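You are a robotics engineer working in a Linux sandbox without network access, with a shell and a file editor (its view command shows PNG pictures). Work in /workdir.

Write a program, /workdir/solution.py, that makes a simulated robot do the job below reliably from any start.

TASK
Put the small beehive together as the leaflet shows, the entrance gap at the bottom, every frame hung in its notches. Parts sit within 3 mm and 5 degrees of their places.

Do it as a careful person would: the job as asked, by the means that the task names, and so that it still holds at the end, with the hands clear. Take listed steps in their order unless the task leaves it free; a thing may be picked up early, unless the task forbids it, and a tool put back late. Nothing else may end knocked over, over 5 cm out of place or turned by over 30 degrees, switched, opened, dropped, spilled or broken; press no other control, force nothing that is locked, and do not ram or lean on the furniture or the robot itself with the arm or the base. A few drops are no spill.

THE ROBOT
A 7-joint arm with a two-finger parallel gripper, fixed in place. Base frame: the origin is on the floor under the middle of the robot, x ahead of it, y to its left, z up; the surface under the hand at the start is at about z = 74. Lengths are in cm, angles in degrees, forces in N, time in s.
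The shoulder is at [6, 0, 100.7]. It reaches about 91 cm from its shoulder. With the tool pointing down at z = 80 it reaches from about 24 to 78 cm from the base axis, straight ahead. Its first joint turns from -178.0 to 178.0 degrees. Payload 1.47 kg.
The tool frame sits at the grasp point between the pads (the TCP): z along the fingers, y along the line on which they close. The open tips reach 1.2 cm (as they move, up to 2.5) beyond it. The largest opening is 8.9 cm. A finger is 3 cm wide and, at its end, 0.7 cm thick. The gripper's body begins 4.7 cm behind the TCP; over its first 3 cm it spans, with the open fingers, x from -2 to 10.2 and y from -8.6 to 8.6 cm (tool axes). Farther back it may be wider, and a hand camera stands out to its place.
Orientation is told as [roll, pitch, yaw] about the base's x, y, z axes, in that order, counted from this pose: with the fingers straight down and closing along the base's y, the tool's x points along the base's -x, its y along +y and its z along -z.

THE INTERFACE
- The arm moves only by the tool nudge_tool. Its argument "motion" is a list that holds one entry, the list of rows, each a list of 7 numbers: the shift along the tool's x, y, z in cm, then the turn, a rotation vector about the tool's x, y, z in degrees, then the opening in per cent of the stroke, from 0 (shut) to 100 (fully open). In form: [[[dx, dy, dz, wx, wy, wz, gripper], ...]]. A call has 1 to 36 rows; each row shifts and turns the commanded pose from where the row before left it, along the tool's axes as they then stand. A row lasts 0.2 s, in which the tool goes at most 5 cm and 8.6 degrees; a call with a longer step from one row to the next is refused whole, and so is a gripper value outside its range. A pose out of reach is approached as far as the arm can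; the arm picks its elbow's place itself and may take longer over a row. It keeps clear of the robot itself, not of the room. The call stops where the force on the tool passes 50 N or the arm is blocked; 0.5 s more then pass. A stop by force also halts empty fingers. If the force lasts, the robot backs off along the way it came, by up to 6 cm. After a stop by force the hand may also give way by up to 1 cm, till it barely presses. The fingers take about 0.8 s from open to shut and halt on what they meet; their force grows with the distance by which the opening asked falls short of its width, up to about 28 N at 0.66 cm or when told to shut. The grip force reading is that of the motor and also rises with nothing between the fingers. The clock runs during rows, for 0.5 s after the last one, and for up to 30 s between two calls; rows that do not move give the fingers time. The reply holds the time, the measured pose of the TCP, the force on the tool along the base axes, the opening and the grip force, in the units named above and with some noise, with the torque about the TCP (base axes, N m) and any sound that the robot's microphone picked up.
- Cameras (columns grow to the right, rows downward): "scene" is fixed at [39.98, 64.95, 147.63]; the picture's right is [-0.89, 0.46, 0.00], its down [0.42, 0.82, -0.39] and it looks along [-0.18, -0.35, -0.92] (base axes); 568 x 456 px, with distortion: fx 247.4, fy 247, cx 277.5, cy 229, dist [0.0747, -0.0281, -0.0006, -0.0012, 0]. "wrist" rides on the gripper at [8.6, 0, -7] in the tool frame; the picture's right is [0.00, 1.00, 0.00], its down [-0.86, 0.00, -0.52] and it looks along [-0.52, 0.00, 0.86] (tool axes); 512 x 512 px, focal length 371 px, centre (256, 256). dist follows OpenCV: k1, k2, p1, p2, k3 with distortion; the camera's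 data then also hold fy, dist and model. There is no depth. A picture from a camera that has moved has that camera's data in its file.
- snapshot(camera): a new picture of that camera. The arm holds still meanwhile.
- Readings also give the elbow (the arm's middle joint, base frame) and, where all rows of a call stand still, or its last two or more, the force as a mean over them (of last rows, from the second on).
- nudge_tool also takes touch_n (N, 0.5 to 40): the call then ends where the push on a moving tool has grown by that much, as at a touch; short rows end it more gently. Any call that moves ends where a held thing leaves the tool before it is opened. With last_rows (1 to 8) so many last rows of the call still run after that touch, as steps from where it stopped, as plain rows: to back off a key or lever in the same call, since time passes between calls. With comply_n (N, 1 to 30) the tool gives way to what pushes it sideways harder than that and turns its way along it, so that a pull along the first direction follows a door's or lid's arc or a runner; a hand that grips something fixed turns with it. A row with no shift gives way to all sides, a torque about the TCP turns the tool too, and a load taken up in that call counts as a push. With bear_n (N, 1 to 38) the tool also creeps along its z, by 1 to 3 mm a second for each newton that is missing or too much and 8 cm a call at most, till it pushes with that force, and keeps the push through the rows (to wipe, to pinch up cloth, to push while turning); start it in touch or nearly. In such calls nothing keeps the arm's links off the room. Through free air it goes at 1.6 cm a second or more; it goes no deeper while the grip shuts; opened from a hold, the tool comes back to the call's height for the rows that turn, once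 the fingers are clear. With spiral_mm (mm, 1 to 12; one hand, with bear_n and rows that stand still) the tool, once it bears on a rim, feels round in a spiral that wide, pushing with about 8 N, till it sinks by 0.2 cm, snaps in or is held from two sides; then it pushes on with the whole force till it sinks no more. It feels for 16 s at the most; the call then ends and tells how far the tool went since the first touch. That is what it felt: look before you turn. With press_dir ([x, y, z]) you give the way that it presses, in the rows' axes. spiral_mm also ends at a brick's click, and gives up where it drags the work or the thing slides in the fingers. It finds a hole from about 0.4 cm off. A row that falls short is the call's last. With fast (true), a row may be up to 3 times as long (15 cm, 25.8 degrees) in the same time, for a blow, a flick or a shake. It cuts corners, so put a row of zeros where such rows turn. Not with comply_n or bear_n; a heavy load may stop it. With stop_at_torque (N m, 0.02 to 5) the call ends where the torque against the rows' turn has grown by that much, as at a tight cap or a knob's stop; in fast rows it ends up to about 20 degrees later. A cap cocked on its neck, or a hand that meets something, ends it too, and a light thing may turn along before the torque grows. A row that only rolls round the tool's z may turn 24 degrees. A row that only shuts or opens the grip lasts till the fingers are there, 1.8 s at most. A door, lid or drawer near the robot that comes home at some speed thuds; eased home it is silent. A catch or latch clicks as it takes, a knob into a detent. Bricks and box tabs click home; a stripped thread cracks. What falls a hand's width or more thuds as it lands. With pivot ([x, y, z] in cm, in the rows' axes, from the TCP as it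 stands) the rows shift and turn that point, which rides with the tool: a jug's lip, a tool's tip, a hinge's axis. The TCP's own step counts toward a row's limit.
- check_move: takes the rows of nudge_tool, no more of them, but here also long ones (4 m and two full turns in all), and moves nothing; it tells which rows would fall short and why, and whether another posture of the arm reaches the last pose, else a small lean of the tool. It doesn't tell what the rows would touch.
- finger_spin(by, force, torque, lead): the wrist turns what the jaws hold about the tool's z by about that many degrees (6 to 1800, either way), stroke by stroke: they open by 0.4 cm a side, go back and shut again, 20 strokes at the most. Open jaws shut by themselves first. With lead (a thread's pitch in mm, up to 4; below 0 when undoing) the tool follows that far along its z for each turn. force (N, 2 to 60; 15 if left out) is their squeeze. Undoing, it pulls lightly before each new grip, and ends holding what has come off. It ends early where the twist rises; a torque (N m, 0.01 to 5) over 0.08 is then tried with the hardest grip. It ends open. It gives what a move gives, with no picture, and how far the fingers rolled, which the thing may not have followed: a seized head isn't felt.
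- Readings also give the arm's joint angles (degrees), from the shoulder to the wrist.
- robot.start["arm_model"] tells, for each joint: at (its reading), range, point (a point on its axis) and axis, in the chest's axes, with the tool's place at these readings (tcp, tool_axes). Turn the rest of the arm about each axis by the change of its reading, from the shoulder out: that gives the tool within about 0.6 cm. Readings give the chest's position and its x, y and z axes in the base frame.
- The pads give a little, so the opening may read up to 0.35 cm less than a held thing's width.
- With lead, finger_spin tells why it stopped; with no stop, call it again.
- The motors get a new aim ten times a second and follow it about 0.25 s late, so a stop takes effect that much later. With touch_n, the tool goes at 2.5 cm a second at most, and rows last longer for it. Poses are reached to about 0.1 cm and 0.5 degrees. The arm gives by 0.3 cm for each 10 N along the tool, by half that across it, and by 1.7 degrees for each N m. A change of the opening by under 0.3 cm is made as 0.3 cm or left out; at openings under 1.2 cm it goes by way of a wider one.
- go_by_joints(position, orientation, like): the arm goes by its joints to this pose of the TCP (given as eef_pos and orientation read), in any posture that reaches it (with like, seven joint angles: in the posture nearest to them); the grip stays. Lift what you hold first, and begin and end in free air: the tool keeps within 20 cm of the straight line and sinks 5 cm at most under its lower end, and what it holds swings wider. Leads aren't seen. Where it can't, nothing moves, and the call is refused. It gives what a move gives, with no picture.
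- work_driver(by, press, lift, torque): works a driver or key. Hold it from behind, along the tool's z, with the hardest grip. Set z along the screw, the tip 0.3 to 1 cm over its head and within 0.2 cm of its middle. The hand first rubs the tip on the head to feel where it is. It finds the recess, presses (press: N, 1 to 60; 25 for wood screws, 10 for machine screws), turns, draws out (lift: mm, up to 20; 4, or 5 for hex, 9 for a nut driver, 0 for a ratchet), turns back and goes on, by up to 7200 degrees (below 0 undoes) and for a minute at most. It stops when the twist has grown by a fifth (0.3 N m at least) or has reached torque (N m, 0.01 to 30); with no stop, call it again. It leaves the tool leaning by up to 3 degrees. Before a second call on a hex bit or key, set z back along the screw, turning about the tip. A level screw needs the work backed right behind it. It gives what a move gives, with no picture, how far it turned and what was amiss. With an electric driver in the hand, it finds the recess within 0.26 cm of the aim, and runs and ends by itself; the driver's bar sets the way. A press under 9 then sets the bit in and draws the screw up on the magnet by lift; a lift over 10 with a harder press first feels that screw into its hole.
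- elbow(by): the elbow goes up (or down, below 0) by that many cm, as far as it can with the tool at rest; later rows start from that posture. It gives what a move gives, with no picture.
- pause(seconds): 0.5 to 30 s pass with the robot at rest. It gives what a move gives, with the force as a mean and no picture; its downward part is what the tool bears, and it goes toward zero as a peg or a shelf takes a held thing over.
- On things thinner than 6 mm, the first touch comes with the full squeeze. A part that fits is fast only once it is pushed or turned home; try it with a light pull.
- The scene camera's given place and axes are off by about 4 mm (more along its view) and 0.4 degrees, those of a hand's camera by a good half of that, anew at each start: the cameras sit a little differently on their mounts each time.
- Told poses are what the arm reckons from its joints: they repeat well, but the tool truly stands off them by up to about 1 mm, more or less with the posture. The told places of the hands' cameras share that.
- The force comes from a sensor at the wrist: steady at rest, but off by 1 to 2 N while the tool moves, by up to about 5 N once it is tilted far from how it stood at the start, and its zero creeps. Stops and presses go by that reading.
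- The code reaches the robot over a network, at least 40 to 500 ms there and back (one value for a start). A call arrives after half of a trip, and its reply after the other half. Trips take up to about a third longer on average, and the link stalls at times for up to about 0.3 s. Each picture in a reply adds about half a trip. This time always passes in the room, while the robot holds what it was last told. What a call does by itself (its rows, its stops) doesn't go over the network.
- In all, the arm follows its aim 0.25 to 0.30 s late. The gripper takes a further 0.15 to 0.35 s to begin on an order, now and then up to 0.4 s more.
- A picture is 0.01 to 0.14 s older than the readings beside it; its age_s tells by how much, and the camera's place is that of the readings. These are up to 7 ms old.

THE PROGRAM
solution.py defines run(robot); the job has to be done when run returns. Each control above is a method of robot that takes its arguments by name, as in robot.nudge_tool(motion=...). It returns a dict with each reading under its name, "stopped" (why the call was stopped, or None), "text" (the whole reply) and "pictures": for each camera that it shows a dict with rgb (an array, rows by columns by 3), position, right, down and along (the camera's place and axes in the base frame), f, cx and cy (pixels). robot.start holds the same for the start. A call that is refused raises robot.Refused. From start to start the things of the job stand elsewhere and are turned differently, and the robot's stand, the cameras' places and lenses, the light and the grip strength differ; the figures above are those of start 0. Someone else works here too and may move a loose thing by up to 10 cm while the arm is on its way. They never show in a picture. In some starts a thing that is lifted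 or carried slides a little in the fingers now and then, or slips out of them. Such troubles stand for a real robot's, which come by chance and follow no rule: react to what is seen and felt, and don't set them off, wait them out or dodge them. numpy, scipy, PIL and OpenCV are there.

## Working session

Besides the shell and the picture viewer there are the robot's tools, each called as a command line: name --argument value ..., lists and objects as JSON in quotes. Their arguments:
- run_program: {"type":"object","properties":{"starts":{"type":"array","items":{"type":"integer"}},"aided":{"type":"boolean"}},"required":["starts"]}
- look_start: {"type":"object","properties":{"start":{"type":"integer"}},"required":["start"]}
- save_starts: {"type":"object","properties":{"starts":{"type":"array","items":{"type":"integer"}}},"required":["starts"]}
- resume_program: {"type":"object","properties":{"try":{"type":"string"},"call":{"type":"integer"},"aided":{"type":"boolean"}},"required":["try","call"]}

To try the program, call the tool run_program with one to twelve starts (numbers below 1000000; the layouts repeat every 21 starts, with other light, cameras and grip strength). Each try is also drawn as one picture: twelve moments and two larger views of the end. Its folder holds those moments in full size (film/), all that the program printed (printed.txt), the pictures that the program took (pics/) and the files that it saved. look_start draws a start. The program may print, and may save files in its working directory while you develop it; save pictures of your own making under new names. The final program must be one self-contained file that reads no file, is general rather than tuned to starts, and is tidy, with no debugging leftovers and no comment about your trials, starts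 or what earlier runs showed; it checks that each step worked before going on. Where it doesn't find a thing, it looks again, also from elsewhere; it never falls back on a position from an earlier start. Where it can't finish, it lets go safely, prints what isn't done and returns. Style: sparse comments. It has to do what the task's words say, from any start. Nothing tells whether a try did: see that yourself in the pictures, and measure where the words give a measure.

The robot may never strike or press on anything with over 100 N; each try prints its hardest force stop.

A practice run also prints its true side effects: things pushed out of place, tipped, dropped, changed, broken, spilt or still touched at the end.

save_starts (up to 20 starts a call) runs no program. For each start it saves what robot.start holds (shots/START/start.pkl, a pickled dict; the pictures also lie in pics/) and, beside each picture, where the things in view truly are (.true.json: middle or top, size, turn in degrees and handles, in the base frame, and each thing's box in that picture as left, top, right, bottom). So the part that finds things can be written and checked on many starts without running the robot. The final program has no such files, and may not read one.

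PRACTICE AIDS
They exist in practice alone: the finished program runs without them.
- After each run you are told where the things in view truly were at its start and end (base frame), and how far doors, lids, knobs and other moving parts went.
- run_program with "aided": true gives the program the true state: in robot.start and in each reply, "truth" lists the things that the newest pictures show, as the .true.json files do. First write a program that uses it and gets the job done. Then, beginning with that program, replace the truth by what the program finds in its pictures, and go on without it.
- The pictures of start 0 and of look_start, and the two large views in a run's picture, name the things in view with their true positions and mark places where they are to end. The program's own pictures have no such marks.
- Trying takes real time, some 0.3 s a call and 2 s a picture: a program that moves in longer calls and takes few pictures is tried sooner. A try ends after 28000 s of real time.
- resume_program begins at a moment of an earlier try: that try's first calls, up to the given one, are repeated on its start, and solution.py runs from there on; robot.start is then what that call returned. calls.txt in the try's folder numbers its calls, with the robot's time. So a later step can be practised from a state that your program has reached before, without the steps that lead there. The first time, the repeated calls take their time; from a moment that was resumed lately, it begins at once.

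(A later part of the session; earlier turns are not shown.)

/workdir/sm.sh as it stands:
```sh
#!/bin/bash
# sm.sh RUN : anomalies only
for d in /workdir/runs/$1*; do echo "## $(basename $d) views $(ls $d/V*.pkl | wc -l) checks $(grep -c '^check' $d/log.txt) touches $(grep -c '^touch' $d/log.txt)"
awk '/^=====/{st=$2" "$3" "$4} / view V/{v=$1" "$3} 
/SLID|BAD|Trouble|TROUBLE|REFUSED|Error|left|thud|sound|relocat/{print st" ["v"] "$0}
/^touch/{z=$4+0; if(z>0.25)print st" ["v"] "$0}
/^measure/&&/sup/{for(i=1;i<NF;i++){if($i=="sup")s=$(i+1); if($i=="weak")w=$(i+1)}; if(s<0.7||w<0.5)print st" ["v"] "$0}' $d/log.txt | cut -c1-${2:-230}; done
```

```bash
cd /workdir
./sm.sh 018 200; for s in 0 2 5; do echo "## $s"; grep -v '^ *File\|^    [ ~a-z]\|^Trace' runs/018_start$s/log.txt | tail -9 | cut -c1-330; done; cat t6.out | cut -c1-140
```

```text
## 018_start0 views 47 checks 6 touches 6
deep frame (6, [#233 V046]    #240 nudge 1 394.8 [57.16, 31.56, 102.58] [0.0, 0.1, -130.0] F [0.0, 0.2, -0.2] [-0.01, -0.01, 0.0] w 0.0 22.6 j [24, 26, 10, 73, -4, 81, -16] ['heard: thud', 'stopped in
deep frame (6, [#233 V046]     raise Trouble(f'the way was cut short ({arm.stopped})')
deep frame (6, [#233 V046] <run_path>.Trouble: the way was cut short (stopped in row 1: the held thing left the tool; the commanded pose is now the measured one)
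## 018_start1 views 57 checks 8 touches 8
deep frame (-3, [#166 V032] grip deep frame 99 0.54/0.36 [-0.05, 0.0, -0.0, -0.0, 0.01, -0.03] 0.72/0.70 [-0.09, 0.0, 0.1, -0.03, 0.14, -0.07] SLID
deep frame (0, [#193 V037] grip deep frame 86 0.58/0.33 [-0.01, 0.01, -0.0, 0.02, 0.02, -0.03] 0.77/0.76 [-0.04, 0.01, 0.09, -0.09, 0.15, -0.06] SLID
deep frame (6, [#249 V047] grip deep frame 71 0.58/0.49 [-0.03, 0.0, 0.0, 0.0, 0.01, -0.01] 0.72/0.70 [-0.05, 0.0, 0.06, -0.12, 0.08, -0.02] SLID
honey box (0, [#294 V056]     raise Trouble(f'the fingers did not get round the {thing.kind}')
honey box (0, [#294 V056] <run_path>.Trouble: the fingers did not get round the honey box
## 018_start2 views 37 checks 4 touches 4
deep frame (0, [#185 V036]    #191 nudge 18 352.6 [52.8, -9.39, 105.76] [-0.1, 0.2, 90.7] F [-0.2, 0.1, 0.3] [-0.01, -0.03, 0.01] w 0.0 22.0 j [-20, -1, 8, 103, 0, 78, 78] ['stopped in row 18: the hel
deep frame (0, [#185 V036]     raise Trouble(f'the way was cut short ({arm.stopped})')
deep frame (0, [#185 V036] <run_path>.Trouble: the way was cut short (stopped in row 18: the held thing left the tool; the commanded pose is now the measured one)
## 018_start4 views 13 checks 0 touches 0
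 [#56 V012]    #58 REFUSED nudge_tool row 1 steps farther than a row can; nothing moved
## 018_start5 views 27 checks 2 touches 2
deep frame (-6, [#127 V026]    #132 nudge 11 270.2 [41.98, 0.2, 91.61] [-0.1, 0.1, -158.3] F [-0.5, -0.1, -0.3] [0.0, -0.07, 0.01] w 0.0 22.2 j [25, -19, -24, 144, -9, 54, -14] ['stopped in row 7: the
deep frame (-6, [#127 V026]     raise Trouble(f'the {thing.kind} did not come up ({arm.stopped})')
deep frame (-6, [#127 V026] <run_path>.Trouble: the deep frame did not come up (stopped in row 7: the held thing left the tool; the commanded pose is now the measured one)
## 018_start6 views 81 checks 9 touches 18
brood box (0, [#110 V022] grip brood box 173 0.63/0.62 [0.03, 0.06, 0.0, 0.81, 0.03, 0.03] 0.76/0.70 [0.02, 0.04, 0.51, 0.68, -1.53, 0.16] SLID
brood box (0, [#119 V024] grip brood box 124 0.63/0.13 [0.02, 0.03, 0.0, 0.09, -0.01, 0.11] 0.75/0.74 [0.1, 0.02, -0.01, 0.35, -0.68, 0.15] SLID
deep frame (-6, [#146 V029] grip deep frame 35 0.31/0.38 [0.0, 0.0, -0.0, 0.0, -0.0, 0.0] 1.00/1.00 [0.14, 0.03, -0.29, 0.12, 1.6, 0.12] SLID
deep frame (-6, [#146 V029] touch [0.04, -0.38, 0.42, -1.82, -0.28, 0.14] [0.2, -0.5, 0.6] [0.04, 0.04, 0.0]
deep frame (-6, [#154 V031] touch [0.04, -0.14, 0.44, -0.22, -0.31, 0.01] [1.8, 2.3, 1.5] [0.18, -0.14, 0.04]
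deep frame (-6, [#163 V033] touch [-0.08, 0.06, 1.19, -0.34, -0.07, -0.03] [3.0, 2.3, -0.1] [0.31, -0.24, 0.02]
deep frame (-6, [#166 V034] grip deep frame 67 0.61/0.26 [-0.02, -0.01, -0.0, -0.02, 0.0, 0.01] 0.90/0.82 [-0.0, -0.01, 0.06, -0.08, 0.8, 0.02] SLID
deep frame (-6, [#172 V035] touch [0.13, -0.22, 0.3, -0.14, -0.58, -0.04] [0.0, -0.8, 0.6] [0.08, 0.03, -0.01]
deep frame (-6, [#177 V036] check deep frame [-0.01, -0.36, 0.57, 0.16, -0.01, 0.05] BAD
deep frame (-3, [#190 V038] grip deep frame 99 0.64/0.45 [-0.01, 0.04, 0.0, 0.05, 0.02, -0.04] 0.80/0.79 [-0.03, 0.04, 0.06, 0.08, 0.15, -0.09] SLID
deep frame (-3, [#194 V039] grip deep frame 82 0.49/0.36 [-0.0, 0.04, -0.0, 0.02, -0.01, 0.05] 0.89/0.77 [0.05, 0.05, -0.17, 0.13, 0.63, 0.33] SLID
deep frame (0, [#216 V043] grip deep frame 98 0.65/0.55 [0.05, 0.03, -0.01, 0.01, 0.02, -0.04] 0.77/0.77 [0.05, 0.04, -0.03, -0.05, 0.11, -0.18] SLID
deep frame (0, [#220 V044] grip deep frame 71 0.69/0.61 [-0.0, 0.04, 0.01, 0.07, 0.01, 0.05] 0.99/0.99 [0.18, 0.05, -0.15, 0.35, 0.62, 0.37] SLID
deep frame (6, [#285 V056] check deep frame [0.0, -0.36, 0.66, -0.17, -0.02, -0.23] BAD
shallow frame (-6, [#356 V069] grip shallow frame 69 0.68/0.62 [-0.02, 0.06, 0.01, 0.1, 0.01, 0.03] 0.95/0.92 [0.34, 0.05, -0.6, 0.33, 3.41, 0.01] SLID
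shallow frame (-6, [#363 V070] grip shallow frame 69 0.65/0.59 [-0.06, -0.03, 0.01, -0.11, 0.03, -0.01] 0.96/0.95 [-0.31, -0.01, 0.43, 0.02, -2.21, 0.18] SLID
shallow frame (-6, [#363 V070] touch [-0.0, 0.36, 0.57, 2.29, 0.21, -0.05] [0.5, 0.2, 0.1] [0.05, -0.01, 0.0]
shallow frame (-6, [#372 V072] grip shallow frame 63 0.79/0.53 [-0.01, -0.0, -0.0, 0.01, -0.01, 0.03] 0.89/0.76 [0.08, 0.0, -0.02, 0.03, -0.29, 0.05] SLID
shallow frame (-6, [#372 V072] touch [0.01, -0.06, 0.34, 0.41, -0.05, -0.22] [0.1, -0.5, 1.0] [0.03, 0.04, 0.0]
shallow frame (-6, [#375 V073] grip shallow frame 82 0.82/0.54 [-0.03, -0.01, -0.0, -0.02, 0.0, 0.01] 0.94/0.92 [0.11, -0.01, -0.07, -0.07, -0.69, 0.0] SLID
shallow frame (-6, [#382 V074] grip shallow frame 75 0.71/0.08 [-0.0, 0.02, 0.0, 0.06, -0.0, 0.0] 0.79/0.61 [-0.62, 0.02, 0.09, 0.16, -1.19, 0.06] SLID
shallow frame (-6, [#382 V074] touch [0.03, 0.53, 0.32, 0.39, -0.34, 0.07] [3.8, 3.6, -0.7] [0.18, -0.17, -0.01]
shallow frame (-6, [#389 V076] grip shallow frame 82 0.51/0.03 [0.0, 0.01, -0.0, 0.04, 0.0, -0.02] 0.75/0.48 [0.33, 0.02, -0.1, 0.22, 1.4, 0.01] SLID
shallow frame (-6, [#389 V076] touch [0.03, -0.55, 1.18, -1.12, -0.3, -0.26] [0.5, 0.2, 1.5] [0.07, -0.02, 0.01]
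shallow frame (-6, [#392 V077] grip shallow frame 59 0.69/0.35 [0.08, -0.03, -0.0, -0.08, -0.01, -0.03] 0.89/0.86 [0.76, -0.02, -0.2, -0.13, -2.44, -0.11] SLID
shallow frame (-6, [#398 V078] touch [0.14, -0.4, 0.91, -0.59, 0.12, 0.05] [0.9, 0.6, 0.0] [0.03, 0.0, 0.0]
shallow frame (-6, [#401 V079] grip shallow frame 60 0.72/0.08 [-0.0, 0.04, 0.0, 0.07, -0.0, 0.06] 0.89/0.87 [-0.59, 0.02, -0.01, 0.22, -2.59, 0.06] SLID
shallow frame (-6, [#405 V080] touch [-0.08, 0.04, 0.63, 0.42, -0.21, 0.15] [0.4, 0.0, 0.7] [0.03, 0.06, 0.01]
shallow frame (-6, [#405 V080]     raise Trouble(f'the {thing.kind} does not go down')
shallow frame (-6, [#405 V080] <run_path>.Trouble: the shallow frame does not go down
## 0
   #236 nudge 6 386.5 [32.02, 41.32, 85.71] [0.1, 0.2, -138.4] F [0.2, 0.4, 0.1] [-0.05, 0.01, 0.01] w 2.29 0.1 j [41, 12, 17, 122, -5, 46, 20] 
   #237 nudge 1 388.0 [32.01, 41.32, 85.71] [0.0, 0.2, -138.4] F [-0.2, 0.1, -0.3] [0.01, -0.01, 0.01] w 1.61 28.4 j [41, 12, 17, 122, -5, 46, 20] ['mean force: [-0.09, 0.16, -0.18]']
   #238 nudge 11 390.9 [32.01, 41.32, 96.19] [0.0, 0.2, -138.4] F [-0.1, 0.2, -0.8] [-0.02, -0.01, 0.0] w 1.61 27.7 j [40, 4, 18, 114, -2, 63, 17] 
   #239 nudge 10 393.7 [57.2, 31.61, 105.6] [-0.1, 0.1, -130.4] F [0.0, 0.1, -0.7] [-0.01, -0.01, 0.0] w 1.61 27.5 j [25, 27, 10, 66, -4, 87, -16] 
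   #240 nudge 1 394.8 [57.16, 31.56, 102.58] [0.0, 0.1, -130.0] F [0.0, 0.2, -0.2] [-0.01, -0.01, 0.0] w 0.0 22.6 j [24, 26, 10, 73, -4, 81, -16] ['heard: thud', 'stopped in row 1: the held thing left the tool; the commanded pose is now the measured one']
    LOG('=====',st.kind,st.seat); b.do(st)
<run_path>.Trouble: the way was cut short (stopped in row 1: the held thing left the tool; the commanded pose is now the measured one)

cpu 36
## 2
settle [0.5] [-0.01, 0.04, -0.06] [-0.1, 0.0, -0.0]
   #188 nudge 7 343.8 [33.43, 5.06, 85.63] [-0.1, 0.0, -166.6] F [-0.2, 0.2, 0.1] [-0.04, -0.02, 0.01] w 2.29 0.1 j [4, -29, 6, 163, 4, 45, -6] 
   #189 nudge 1 345.2 [33.44, 5.07, 85.65] [0.4, 0.2, -166.6] F [0.3, -0.1, 0.1] [-0.02, 0.02, 0.01] w 1.61 28.0 j [4, -29, 7, 164, 4, 45, -6] ['mean force: [0.16, 0.02, 0.09]']
   #190 nudge 11 348.3 [33.41, 5.1, 96.11] [0.4, 0.2, -166.6] F [0.4, -0.3, -0.3] [0.04, 0.06, -0.01] w 1.61 27.7 j [3, -39, 6, 152, 4, 67, -7] 
   #191 nudge 18 352.6 [52.8, -9.39, 105.76] [-0.1, 0.2, 90.7] F [-0.2, 0.1, 0.3] [-0.01, -0.03, 0.01] w 0.0 22.0 j [-20, -1, 8, 103, 0, 78, 78] ['stopped in row 18: the held thing left the tool; the commanded pose is now the measured one']
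    LOG('=====',st.kind,st.seat); b.do(st)
<run_path>.Trouble: the way was cut short (stopped in row 18: the held thing left the tool; the commanded pose is now the measured one)

cpu 32
## 5
   #129 nudge 2 264.2 [41.93, 0.19, 86.9] [-0.2, 0.0, -158.3] F [-0.6, -0.3, -0.6] [0.03, -0.08, 0.0] w 2.35 0.1 j [26, -14, -26, 148, -8, 45, -15] 
settle [0.6] [0.02, 0.04, 0.02] [-0.2, 0.0, 0.2]
   #130 nudge 7 266.6 [42.0, 0.21, 85.62] [-0.2, 0.0, -158.3] F [-0.5, -0.3, -0.5] [0.03, -0.07, 0.0] w 2.35 0.1 j [26, -12, -26, 148, -7, 43, -16] 
   #131 nudge 1 268.1 [42.0, 0.21, 85.63] [-0.2, 0.0, -158.3] F [-0.4, -0.5, -0.3] [0.02, -0.07, 0.0] w 1.6 27.3 j [26, -12, -26, 148, -8, 43, -16] ['mean force: [-0.48, -0.39, -0.38]']
   #132 nudge 11 270.2 [41.98, 0.2, 91.61] [-0.1, 0.1, -158.3] F [-0.5, -0.1, -0.3] [0.0, -0.07, 0.01] w 0.0 22.2 j [25, -19, -24, 144, -9, 54, -14] ['stopped in row 7: the held thing left the tool; the commanded pose is now the measured one']
    LOG('=====',st.kind,st.seat); b.do(st)
<run_path>.Trouble: the deep frame did not come up (stopped in row 7: the held thing left the tool; the commanded pose is now the measured one)

cpu 30
0 7 19 14 12s [-0.08 -0.09 -0.72  0.23  0.19 -0.19] merit 0.45 1.2 sup min 0.61 leaflet err max 0.68 leaflet z 75.55 tilt 60.0
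1 7 19 16 11s [-0.07 -0.2   0.1  -0.2  -0.13 -0.  ] merit 0.85 0.9 sup min 0.63 shallow frame err max 0.18 leaflet z 75.03 tilt 60.0
10 7 19 14 11s [-0.12 -0.14  0.19 -0.04 -0.28  0.18] merit 0.46 1.09 sup min 0.69 leaflet err max 0.09 leaflet z 75.09 tilt 60.0
12 7 19 45 32s [-0.    0.18  0.19  0.11  0.11 -0.04] merit 0.68 0.89 sup min 0.72 leaflet err max 0.18 leaflet z 75.03 tilt 60.0
13 7 19 12 10s [ 0.12  0.11 -0.02 -0.11  0.   -0.26] merit 0.61 1.02 sup min 0.73 leaflet err max 0.10 leaflet z 74.69 tilt 60.0
14 7 19 14 11s [ 0.14  0.04  0.02 -0.16  0.1   0.02] merit 0.89 0.9 sup min 0.82 leaflet err max 0.16 leaflet z 74.78 tilt 60.0
2 7 19 12 11s [-0.06 -0.08  0.11  0.03 -0.26  0.38] merit 0.51 0.81 sup min 0.63 leaflet err max 0.14 leaflet z 74.97 tilt 60.0
20 7 19 13 11s [0.06 0.14 0.45 0.31 0.05 0.02] merit 0.49 0.65 sup min 0.57 leaflet err max 0.29 leaflet z 75.14 tilt 60.0
4 7 19 11 11s [-0.24 -0.15 -0.23 -0.12 -0.19 -0.05] merit 0.56 0.87 sup min 0.80 leaflet err max 0.09 leaflet z 75.06 tilt 60.0
6 7 19 13 9s [ 0.    0.19 -0.09 -0.06 -0.44  0.01] merit 0.49 0.71 sup min 0.71 deep frame err max 0.14 leaflet z 74.81 tilt 60.0
7 7 19 12 11s [-0.    0.12  0.33  0.26 -0.27  0.  ] merit 0.53 1.11 sup min 0.65 leaflet err max 0.24 leaflet z 75.32 tilt 60.0
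9 7 19 13 11s [-0.14  0.03 -0.21  0.12  0.04 -0.35] merit 0.78 1.01 sup min 0.80 leaflet err max 0.20 leaflet z 75.23 tilt 60.0
11 7 19 12 10s [-0.06 -0.19  0.53  0.03  0.34 -0.05] merit 0.51 0.85 sup min 0.72 leaflet err max 0.17 leaflet z 74.92 tilt 60.0
15 7 19 11 9s [-0.01 -0.14  0.51 -0.15  0.19  0.17] merit 0.47 0.78 sup min 0.70 leaflet err max 0.21 leaflet z 74.55 tilt 60.0
16 7 19 11 10s [ 0.01  0.02  0.56 -0.07 -0.09  0.17] merit 0.45 0.7 sup min 0.70 shallow frame err max 0.21 leaflet z 74.83 tilt 60.0
17 7 19 12 10s [ 0.01 -0.07  0.61  0.2   0.19  0.03] merit 0.37 0.85 sup min 0.73 leaflet err max 0.19 leaflet z 74.98 tilt 60.0
18 7 19 12 10s [0.14 0.01 0.13 0.03 0.03 0.09] merit 0.98 0.87 sup min 0.67 shallow frame err max 0.15 leaflet z 74.93 tilt 60.0
19 7 19 12 11s [ 0.05  0.05  0.02 -0.06 -0.01 -0.13] merit 1.08 0.74 sup min 0.78 shallow frame err max 0.17 leaflet z 74.95 tilt 60.0
3 7 19 13 11s [-0.01  0.09  0.07  0.    0.18 -0.08] merit 0.79 0.91 sup min 0.76 leaflet err max 0.17 leaflet z 74.60 tilt 60.0
5 7 19 12 11s [-0.13  0.09  0.05  0.01 -0.09 -0.12] merit 0.51 0.88 sup min 0.60 leaflet err max 0.39 leaflet z 75.29 tilt 60.0
8 7 19 12 11s [-0.24  0.23  0.01 -0.34  0.12 -0.12] merit 0.59 0.8 sup min 0.87 leaflet err max 0.13 leaflet z 74.24 tilt 60.0
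```

```bash
cd /workdir; ls; wc -l src/*; ls runs | tail -20
```

```text
a.txt
b.txt
ba.pkl
build.sh
cam.py
col.pkl
core.py
dev
dims.py
full.py
g.py
lay
lg.sh
lib0.py
meas.py
mkdev.sh
ov.py
pics
runs
sheet.py
shots
show.py
sm.sh
solution.py
src
start0
t1.py
t10.py
t11.py
t12.py
t13.py
t2.py
t3.py
t4.py
t5.py
t6.out
t6.py
t7.py
t8.py
t9.py
tr.py
v
   62 src/10_geom.py
  107 src/20_shapes.py
  244 src/30_fit.py
  124 src/40_find.py
  144 src/50_arm.py
  167 src/60_plan.py
  328 src/70_job.py
 1176 total
011_start15
011_start16
011_start17
011_start18
011_start19
011_start3
011_start5
011_start8
012_start3
013_start3
014_start3
015_start3
016_start3
017_start3
018_start0
018_start1
018_start2
018_start4
018_start5
018_start6
```

```bash
cd /workdir; cat src/10_geom* src/20_shapes*
```

```text
"""Assembles the small beehive. Lengths are in cm, angles in degrees, poses are 4x4 matrices."""
import functools
import itertools
from dataclasses import dataclass

import cv2
import numpy as np
from scipy.spatial.transform import Rotation

TABLE = 74.0
UP = np.array([0.0, 0.0, 1.0])


# ---------------------------------------------------------------- poses

def pose(p=(0, 0, 0), rot=None):
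    T = np.eye(4)
    T[:3, 3] = p
    if rot is not None:
        T[:3, :3] = rot
    return T


def turn(vector):
    return Rotation.from_rotvec(vector, degrees=True).as_matrix()


def flat(x=0.0, y=0.0, z=0.0, yaw=0.0):
    return pose((x, y, z), turn(UP * yaw))


def inv(T):
    return pose(-T[:3, :3].T @ T[:3, 3], T[:3, :3].T)


def apply(T, points):
    return np.asarray(points, float) @ T[:3, :3].T + T[:3, 3]


def step_of(twist):
    return pose(twist[:3], turn(twist[3:]))


def twist_of(T):
    return np.r_[T[:3, 3], Rotation.from_matrix(T[:3, :3]).as_rotvec(degrees=True)]


def yaw_of(T):
    return np.degrees(np.arctan2(-T[0, 1], T[1, 1]))


def tilt_of(T):
    return np.degrees(np.arccos(np.clip(T[2, 2], -1, 1)))


def wrap(angle, period=360.0):
    return (angle + period / 2) % period - period / 2


def norm(v):
    return np.linalg.norm(v, axis=-1)

# ---------------------------------------------------------------- the things, as unions of painted solids

NONE, WOOD, GREEN, RED, BLUE, YELLOW, WHITE, MESH, OTHER, HAND = range(10)


class Shape:
    """Boxes are (x0, x1, y0, y1, z0, z1, paint), discs round the z axis (radius, z0, z1, paint)."""

    def __init__(self, boxes=(), discs=(), spacing=0.3, least=0):
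        table = np.array([*boxes, *((-r, r, -r, r, *rest) for r, *rest in discs)], float)
        self.lo, self.hi, self.paint = table[:, 0:6:2], table[:, 1:6:2], table[:, 6].astype(int)
        self.round = np.arange(len(table)) >= len(boxes)
        self.low, self.high = self.lo.min(0), self.hi.max(0)
        keys = {}
        self.face = np.array([[keys.setdefault((k, round(row[k], 2), row[6]), len(keys)) for k in range(6)]
                              for row in table])
        edges = [(np.zeros((0, 3)),) * 2]
        for k in np.flatnonzero(~self.round & (self.paint < MESH)):
            edges += self._straight(k, spacing, least)
        for r, bottom, top, _ in discs:
            angles = np.linspace(0, 2 * np.pi, int(12 * r / spacing), endpoint=False)
            out = np.column_stack([np.cos(angles), np.sin(angles), 0 * angles])
            edges += [(r * out + z * UP, np.cross(UP, out)) for z in (bottom, top)]
        self.points, self.tangents = (np.vstack(part) for part in zip(*edges))

    def paint_at(self, points):
        inside = ((points[:, None] > self.lo) & (points[:, None] < self.hi)).all(2)
        inside &= ~self.round | (norm(points[:, None, :2]) < self.hi[:, 0])
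        return np.where(inside.any(1), self.paint[inside.argmax(1)], NONE)

    def _straight(self, index, spacing, least):
        lo, hi, paint, eye = self.lo[index], self.hi[index], self.paint[index], np.eye(3)
        for k, s, t in itertools.product(range(3), (-1, 1), (-1, 1)):
            a, b = s * eye[(k + 1) % 3], t * eye[(k + 2) % 3]
            count = max(int((hi[k] - lo[k] - 0.1) / spacing), least * (k < 2))
            along = (np.arange(count) - (count - 1) / 2) * min(spacing, (hi[k] - lo[k]) / (count + 1))
            p = (lo + hi) / 2 + (a + b) * (hi - lo) / 2 + along[:, None] * eye[k]
            left, right, corner = (self.paint_at(p + 0.02 * d) for d in (a - b, b - a, a + b))
            convex = (left == NONE) & (right == NONE)
            seam = ((left == NONE) & (right > paint)) | ((right == NONE) & (left > paint))
            keep = (convex | seam) & (corner == NONE)
            yield p[keep], np.tile(eye[k], (keep.sum(), 1))


def mirrored(x0, x1, y0, y1, z0, z1, paint):
    xs, ys = {(x0, x1), (-x1, -x0)}, {(y0, y1), (-y1, -y0)}
    return [(*x, *y, z0, z1, paint) for x in sorted(xs) for y in sorted(ys)]


def ring(x, y, wall_x, wall_y, z0, z1, paint):
    return (mirrored(x - wall_x, x, -y, y, z0, z1, paint)
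            + mirrored(wall_x - x, x - wall_x, y - wall_y, y, z0, z1, paint))


def hive_floor():
    boxes = [(-9.2, 9.2, -10.5, 7.5, 0, 1.2, WOOD), (-8, 8, 6.3, 7.5, 1.2, 4, GREEN)]
    boxes += mirrored(8, 9.2, -7.5, 7.5, 1.2, 4, GREEN)
    for x in ((-8, -7.2), (7.2, 8)):
        boxes += [(*x, -7.5, -7.1, 1.2, 4, GREEN), (*x, -5.67, -5.2, 1.2, 4, GREEN)]
    return Shape(boxes)


def hive_box(skirt, top, paint):
    boxes = ring(9.2, 7.5, 1.2, 0.7, skirt, top, paint)
    boxes += ring(9.85, 8.15, 0.47, 0.47, 0, skirt, paint) + ring(9.85, 8.15, 0.65, 0.65, skirt, skirt + 1.2, paint)
    boxes += mirrored(-8, 8, 6.1, 6.8, skirt, top - 0.93, WOOD)
    for x0, x1 in ((0.9, 2.1), (3.9, 5.1), (6.9, 8)):
        boxes += mirrored(x0, x1, 6.1, 6.8, top - 0.93, top - 0.1, WOOD)
    return Shape(boxes)


def comb_frame(top):
    return Shape([(-0.8, 0.8, -6.75, 6.75, top - 0.7, top, WOOD), (-0.5, 0.5, -5.1, 5.1, 0, top - 0.7, OTHER)]
                 + mirrored(-0.5, 0.5, 5.1, 5.7, 0, top - 0.7, WOOD), least=12)


SHAPES = {
    'floor': hive_floor(),
    'entrance block': Shape([(-7.9, 7.9, -0.6, 0.6, 0.8, 2.7, RED)] + mirrored(1.8, 7.9, -0.6, 0.6, 0, 0.8, RED),
                            least=10),
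    'brood box': hive_box(1.2, 11.2, BLUE),
    'honey box': hive_box(2.0, 8.5, YELLOW),
    'deep frame': comb_frame(9.2),
    'shallow frame': comb_frame(5.7),
    'excluder': Shape(ring(9.2, 7.5, 1.2, 1.2, 0, 1.1, WOOD) + [(-8, 8, -6.3, 6.3, 0, 0.3, MESH)]),
    'crown board': Shape(ring(9.2, 7.5, 1.2, 1.2, 0, 1.1, WOOD) + [(-8, 8, -6.3, 6.3, 0, 0.4, WOOD)],
                         [(1.2, 0, 0.41, OTHER)]),
    'bung': Shape(discs=[(1.65, 0.4, 1.87, WOOD), (1.1, 0, 0.4, WOOD)], spacing=0.2),
    'roof': Shape(ring(9.85, 8.15, 0.47, 0.47, 0, 3.9, GREEN)
                  + [(-9.85, 9.85, -8.15, 8.15, 3.9, 4.2, WHITE), (-4.5, 4.5, -0.8, 0.8, 4.2, 6.0, GREEN)]),
    'leaflet': Shape([(-21, 21, 0, 30, -0.3, 0, WHITE)], spacing=0.6),
    'rack': Shape([(-2.7, 2.7, -5.2, 5.2, 0, 2.4, OTHER)]),
}


def tip_reach(width):
    return np.sqrt(5.5 ** 2 - (width / 2 - 0.9) ** 2) - 3.0


def finger_boxes(width):
    """The fingers with their links, in the tool frame, at this opening."""
    half, tip = width / 2, tip_reach(width)
    steps = ((1.65, 0.7, 0, 0.72), (1.65, 1.35, 0.72, 3.5), (1.9, 2.1, 3.5, 4.6), (1.9, 3.4, 4.6, 7.3))
    return [box for x, thick, near, far in steps
            for box in mirrored(-x, x, half, half + thick, tip - far, tip - near, HAND)]
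```

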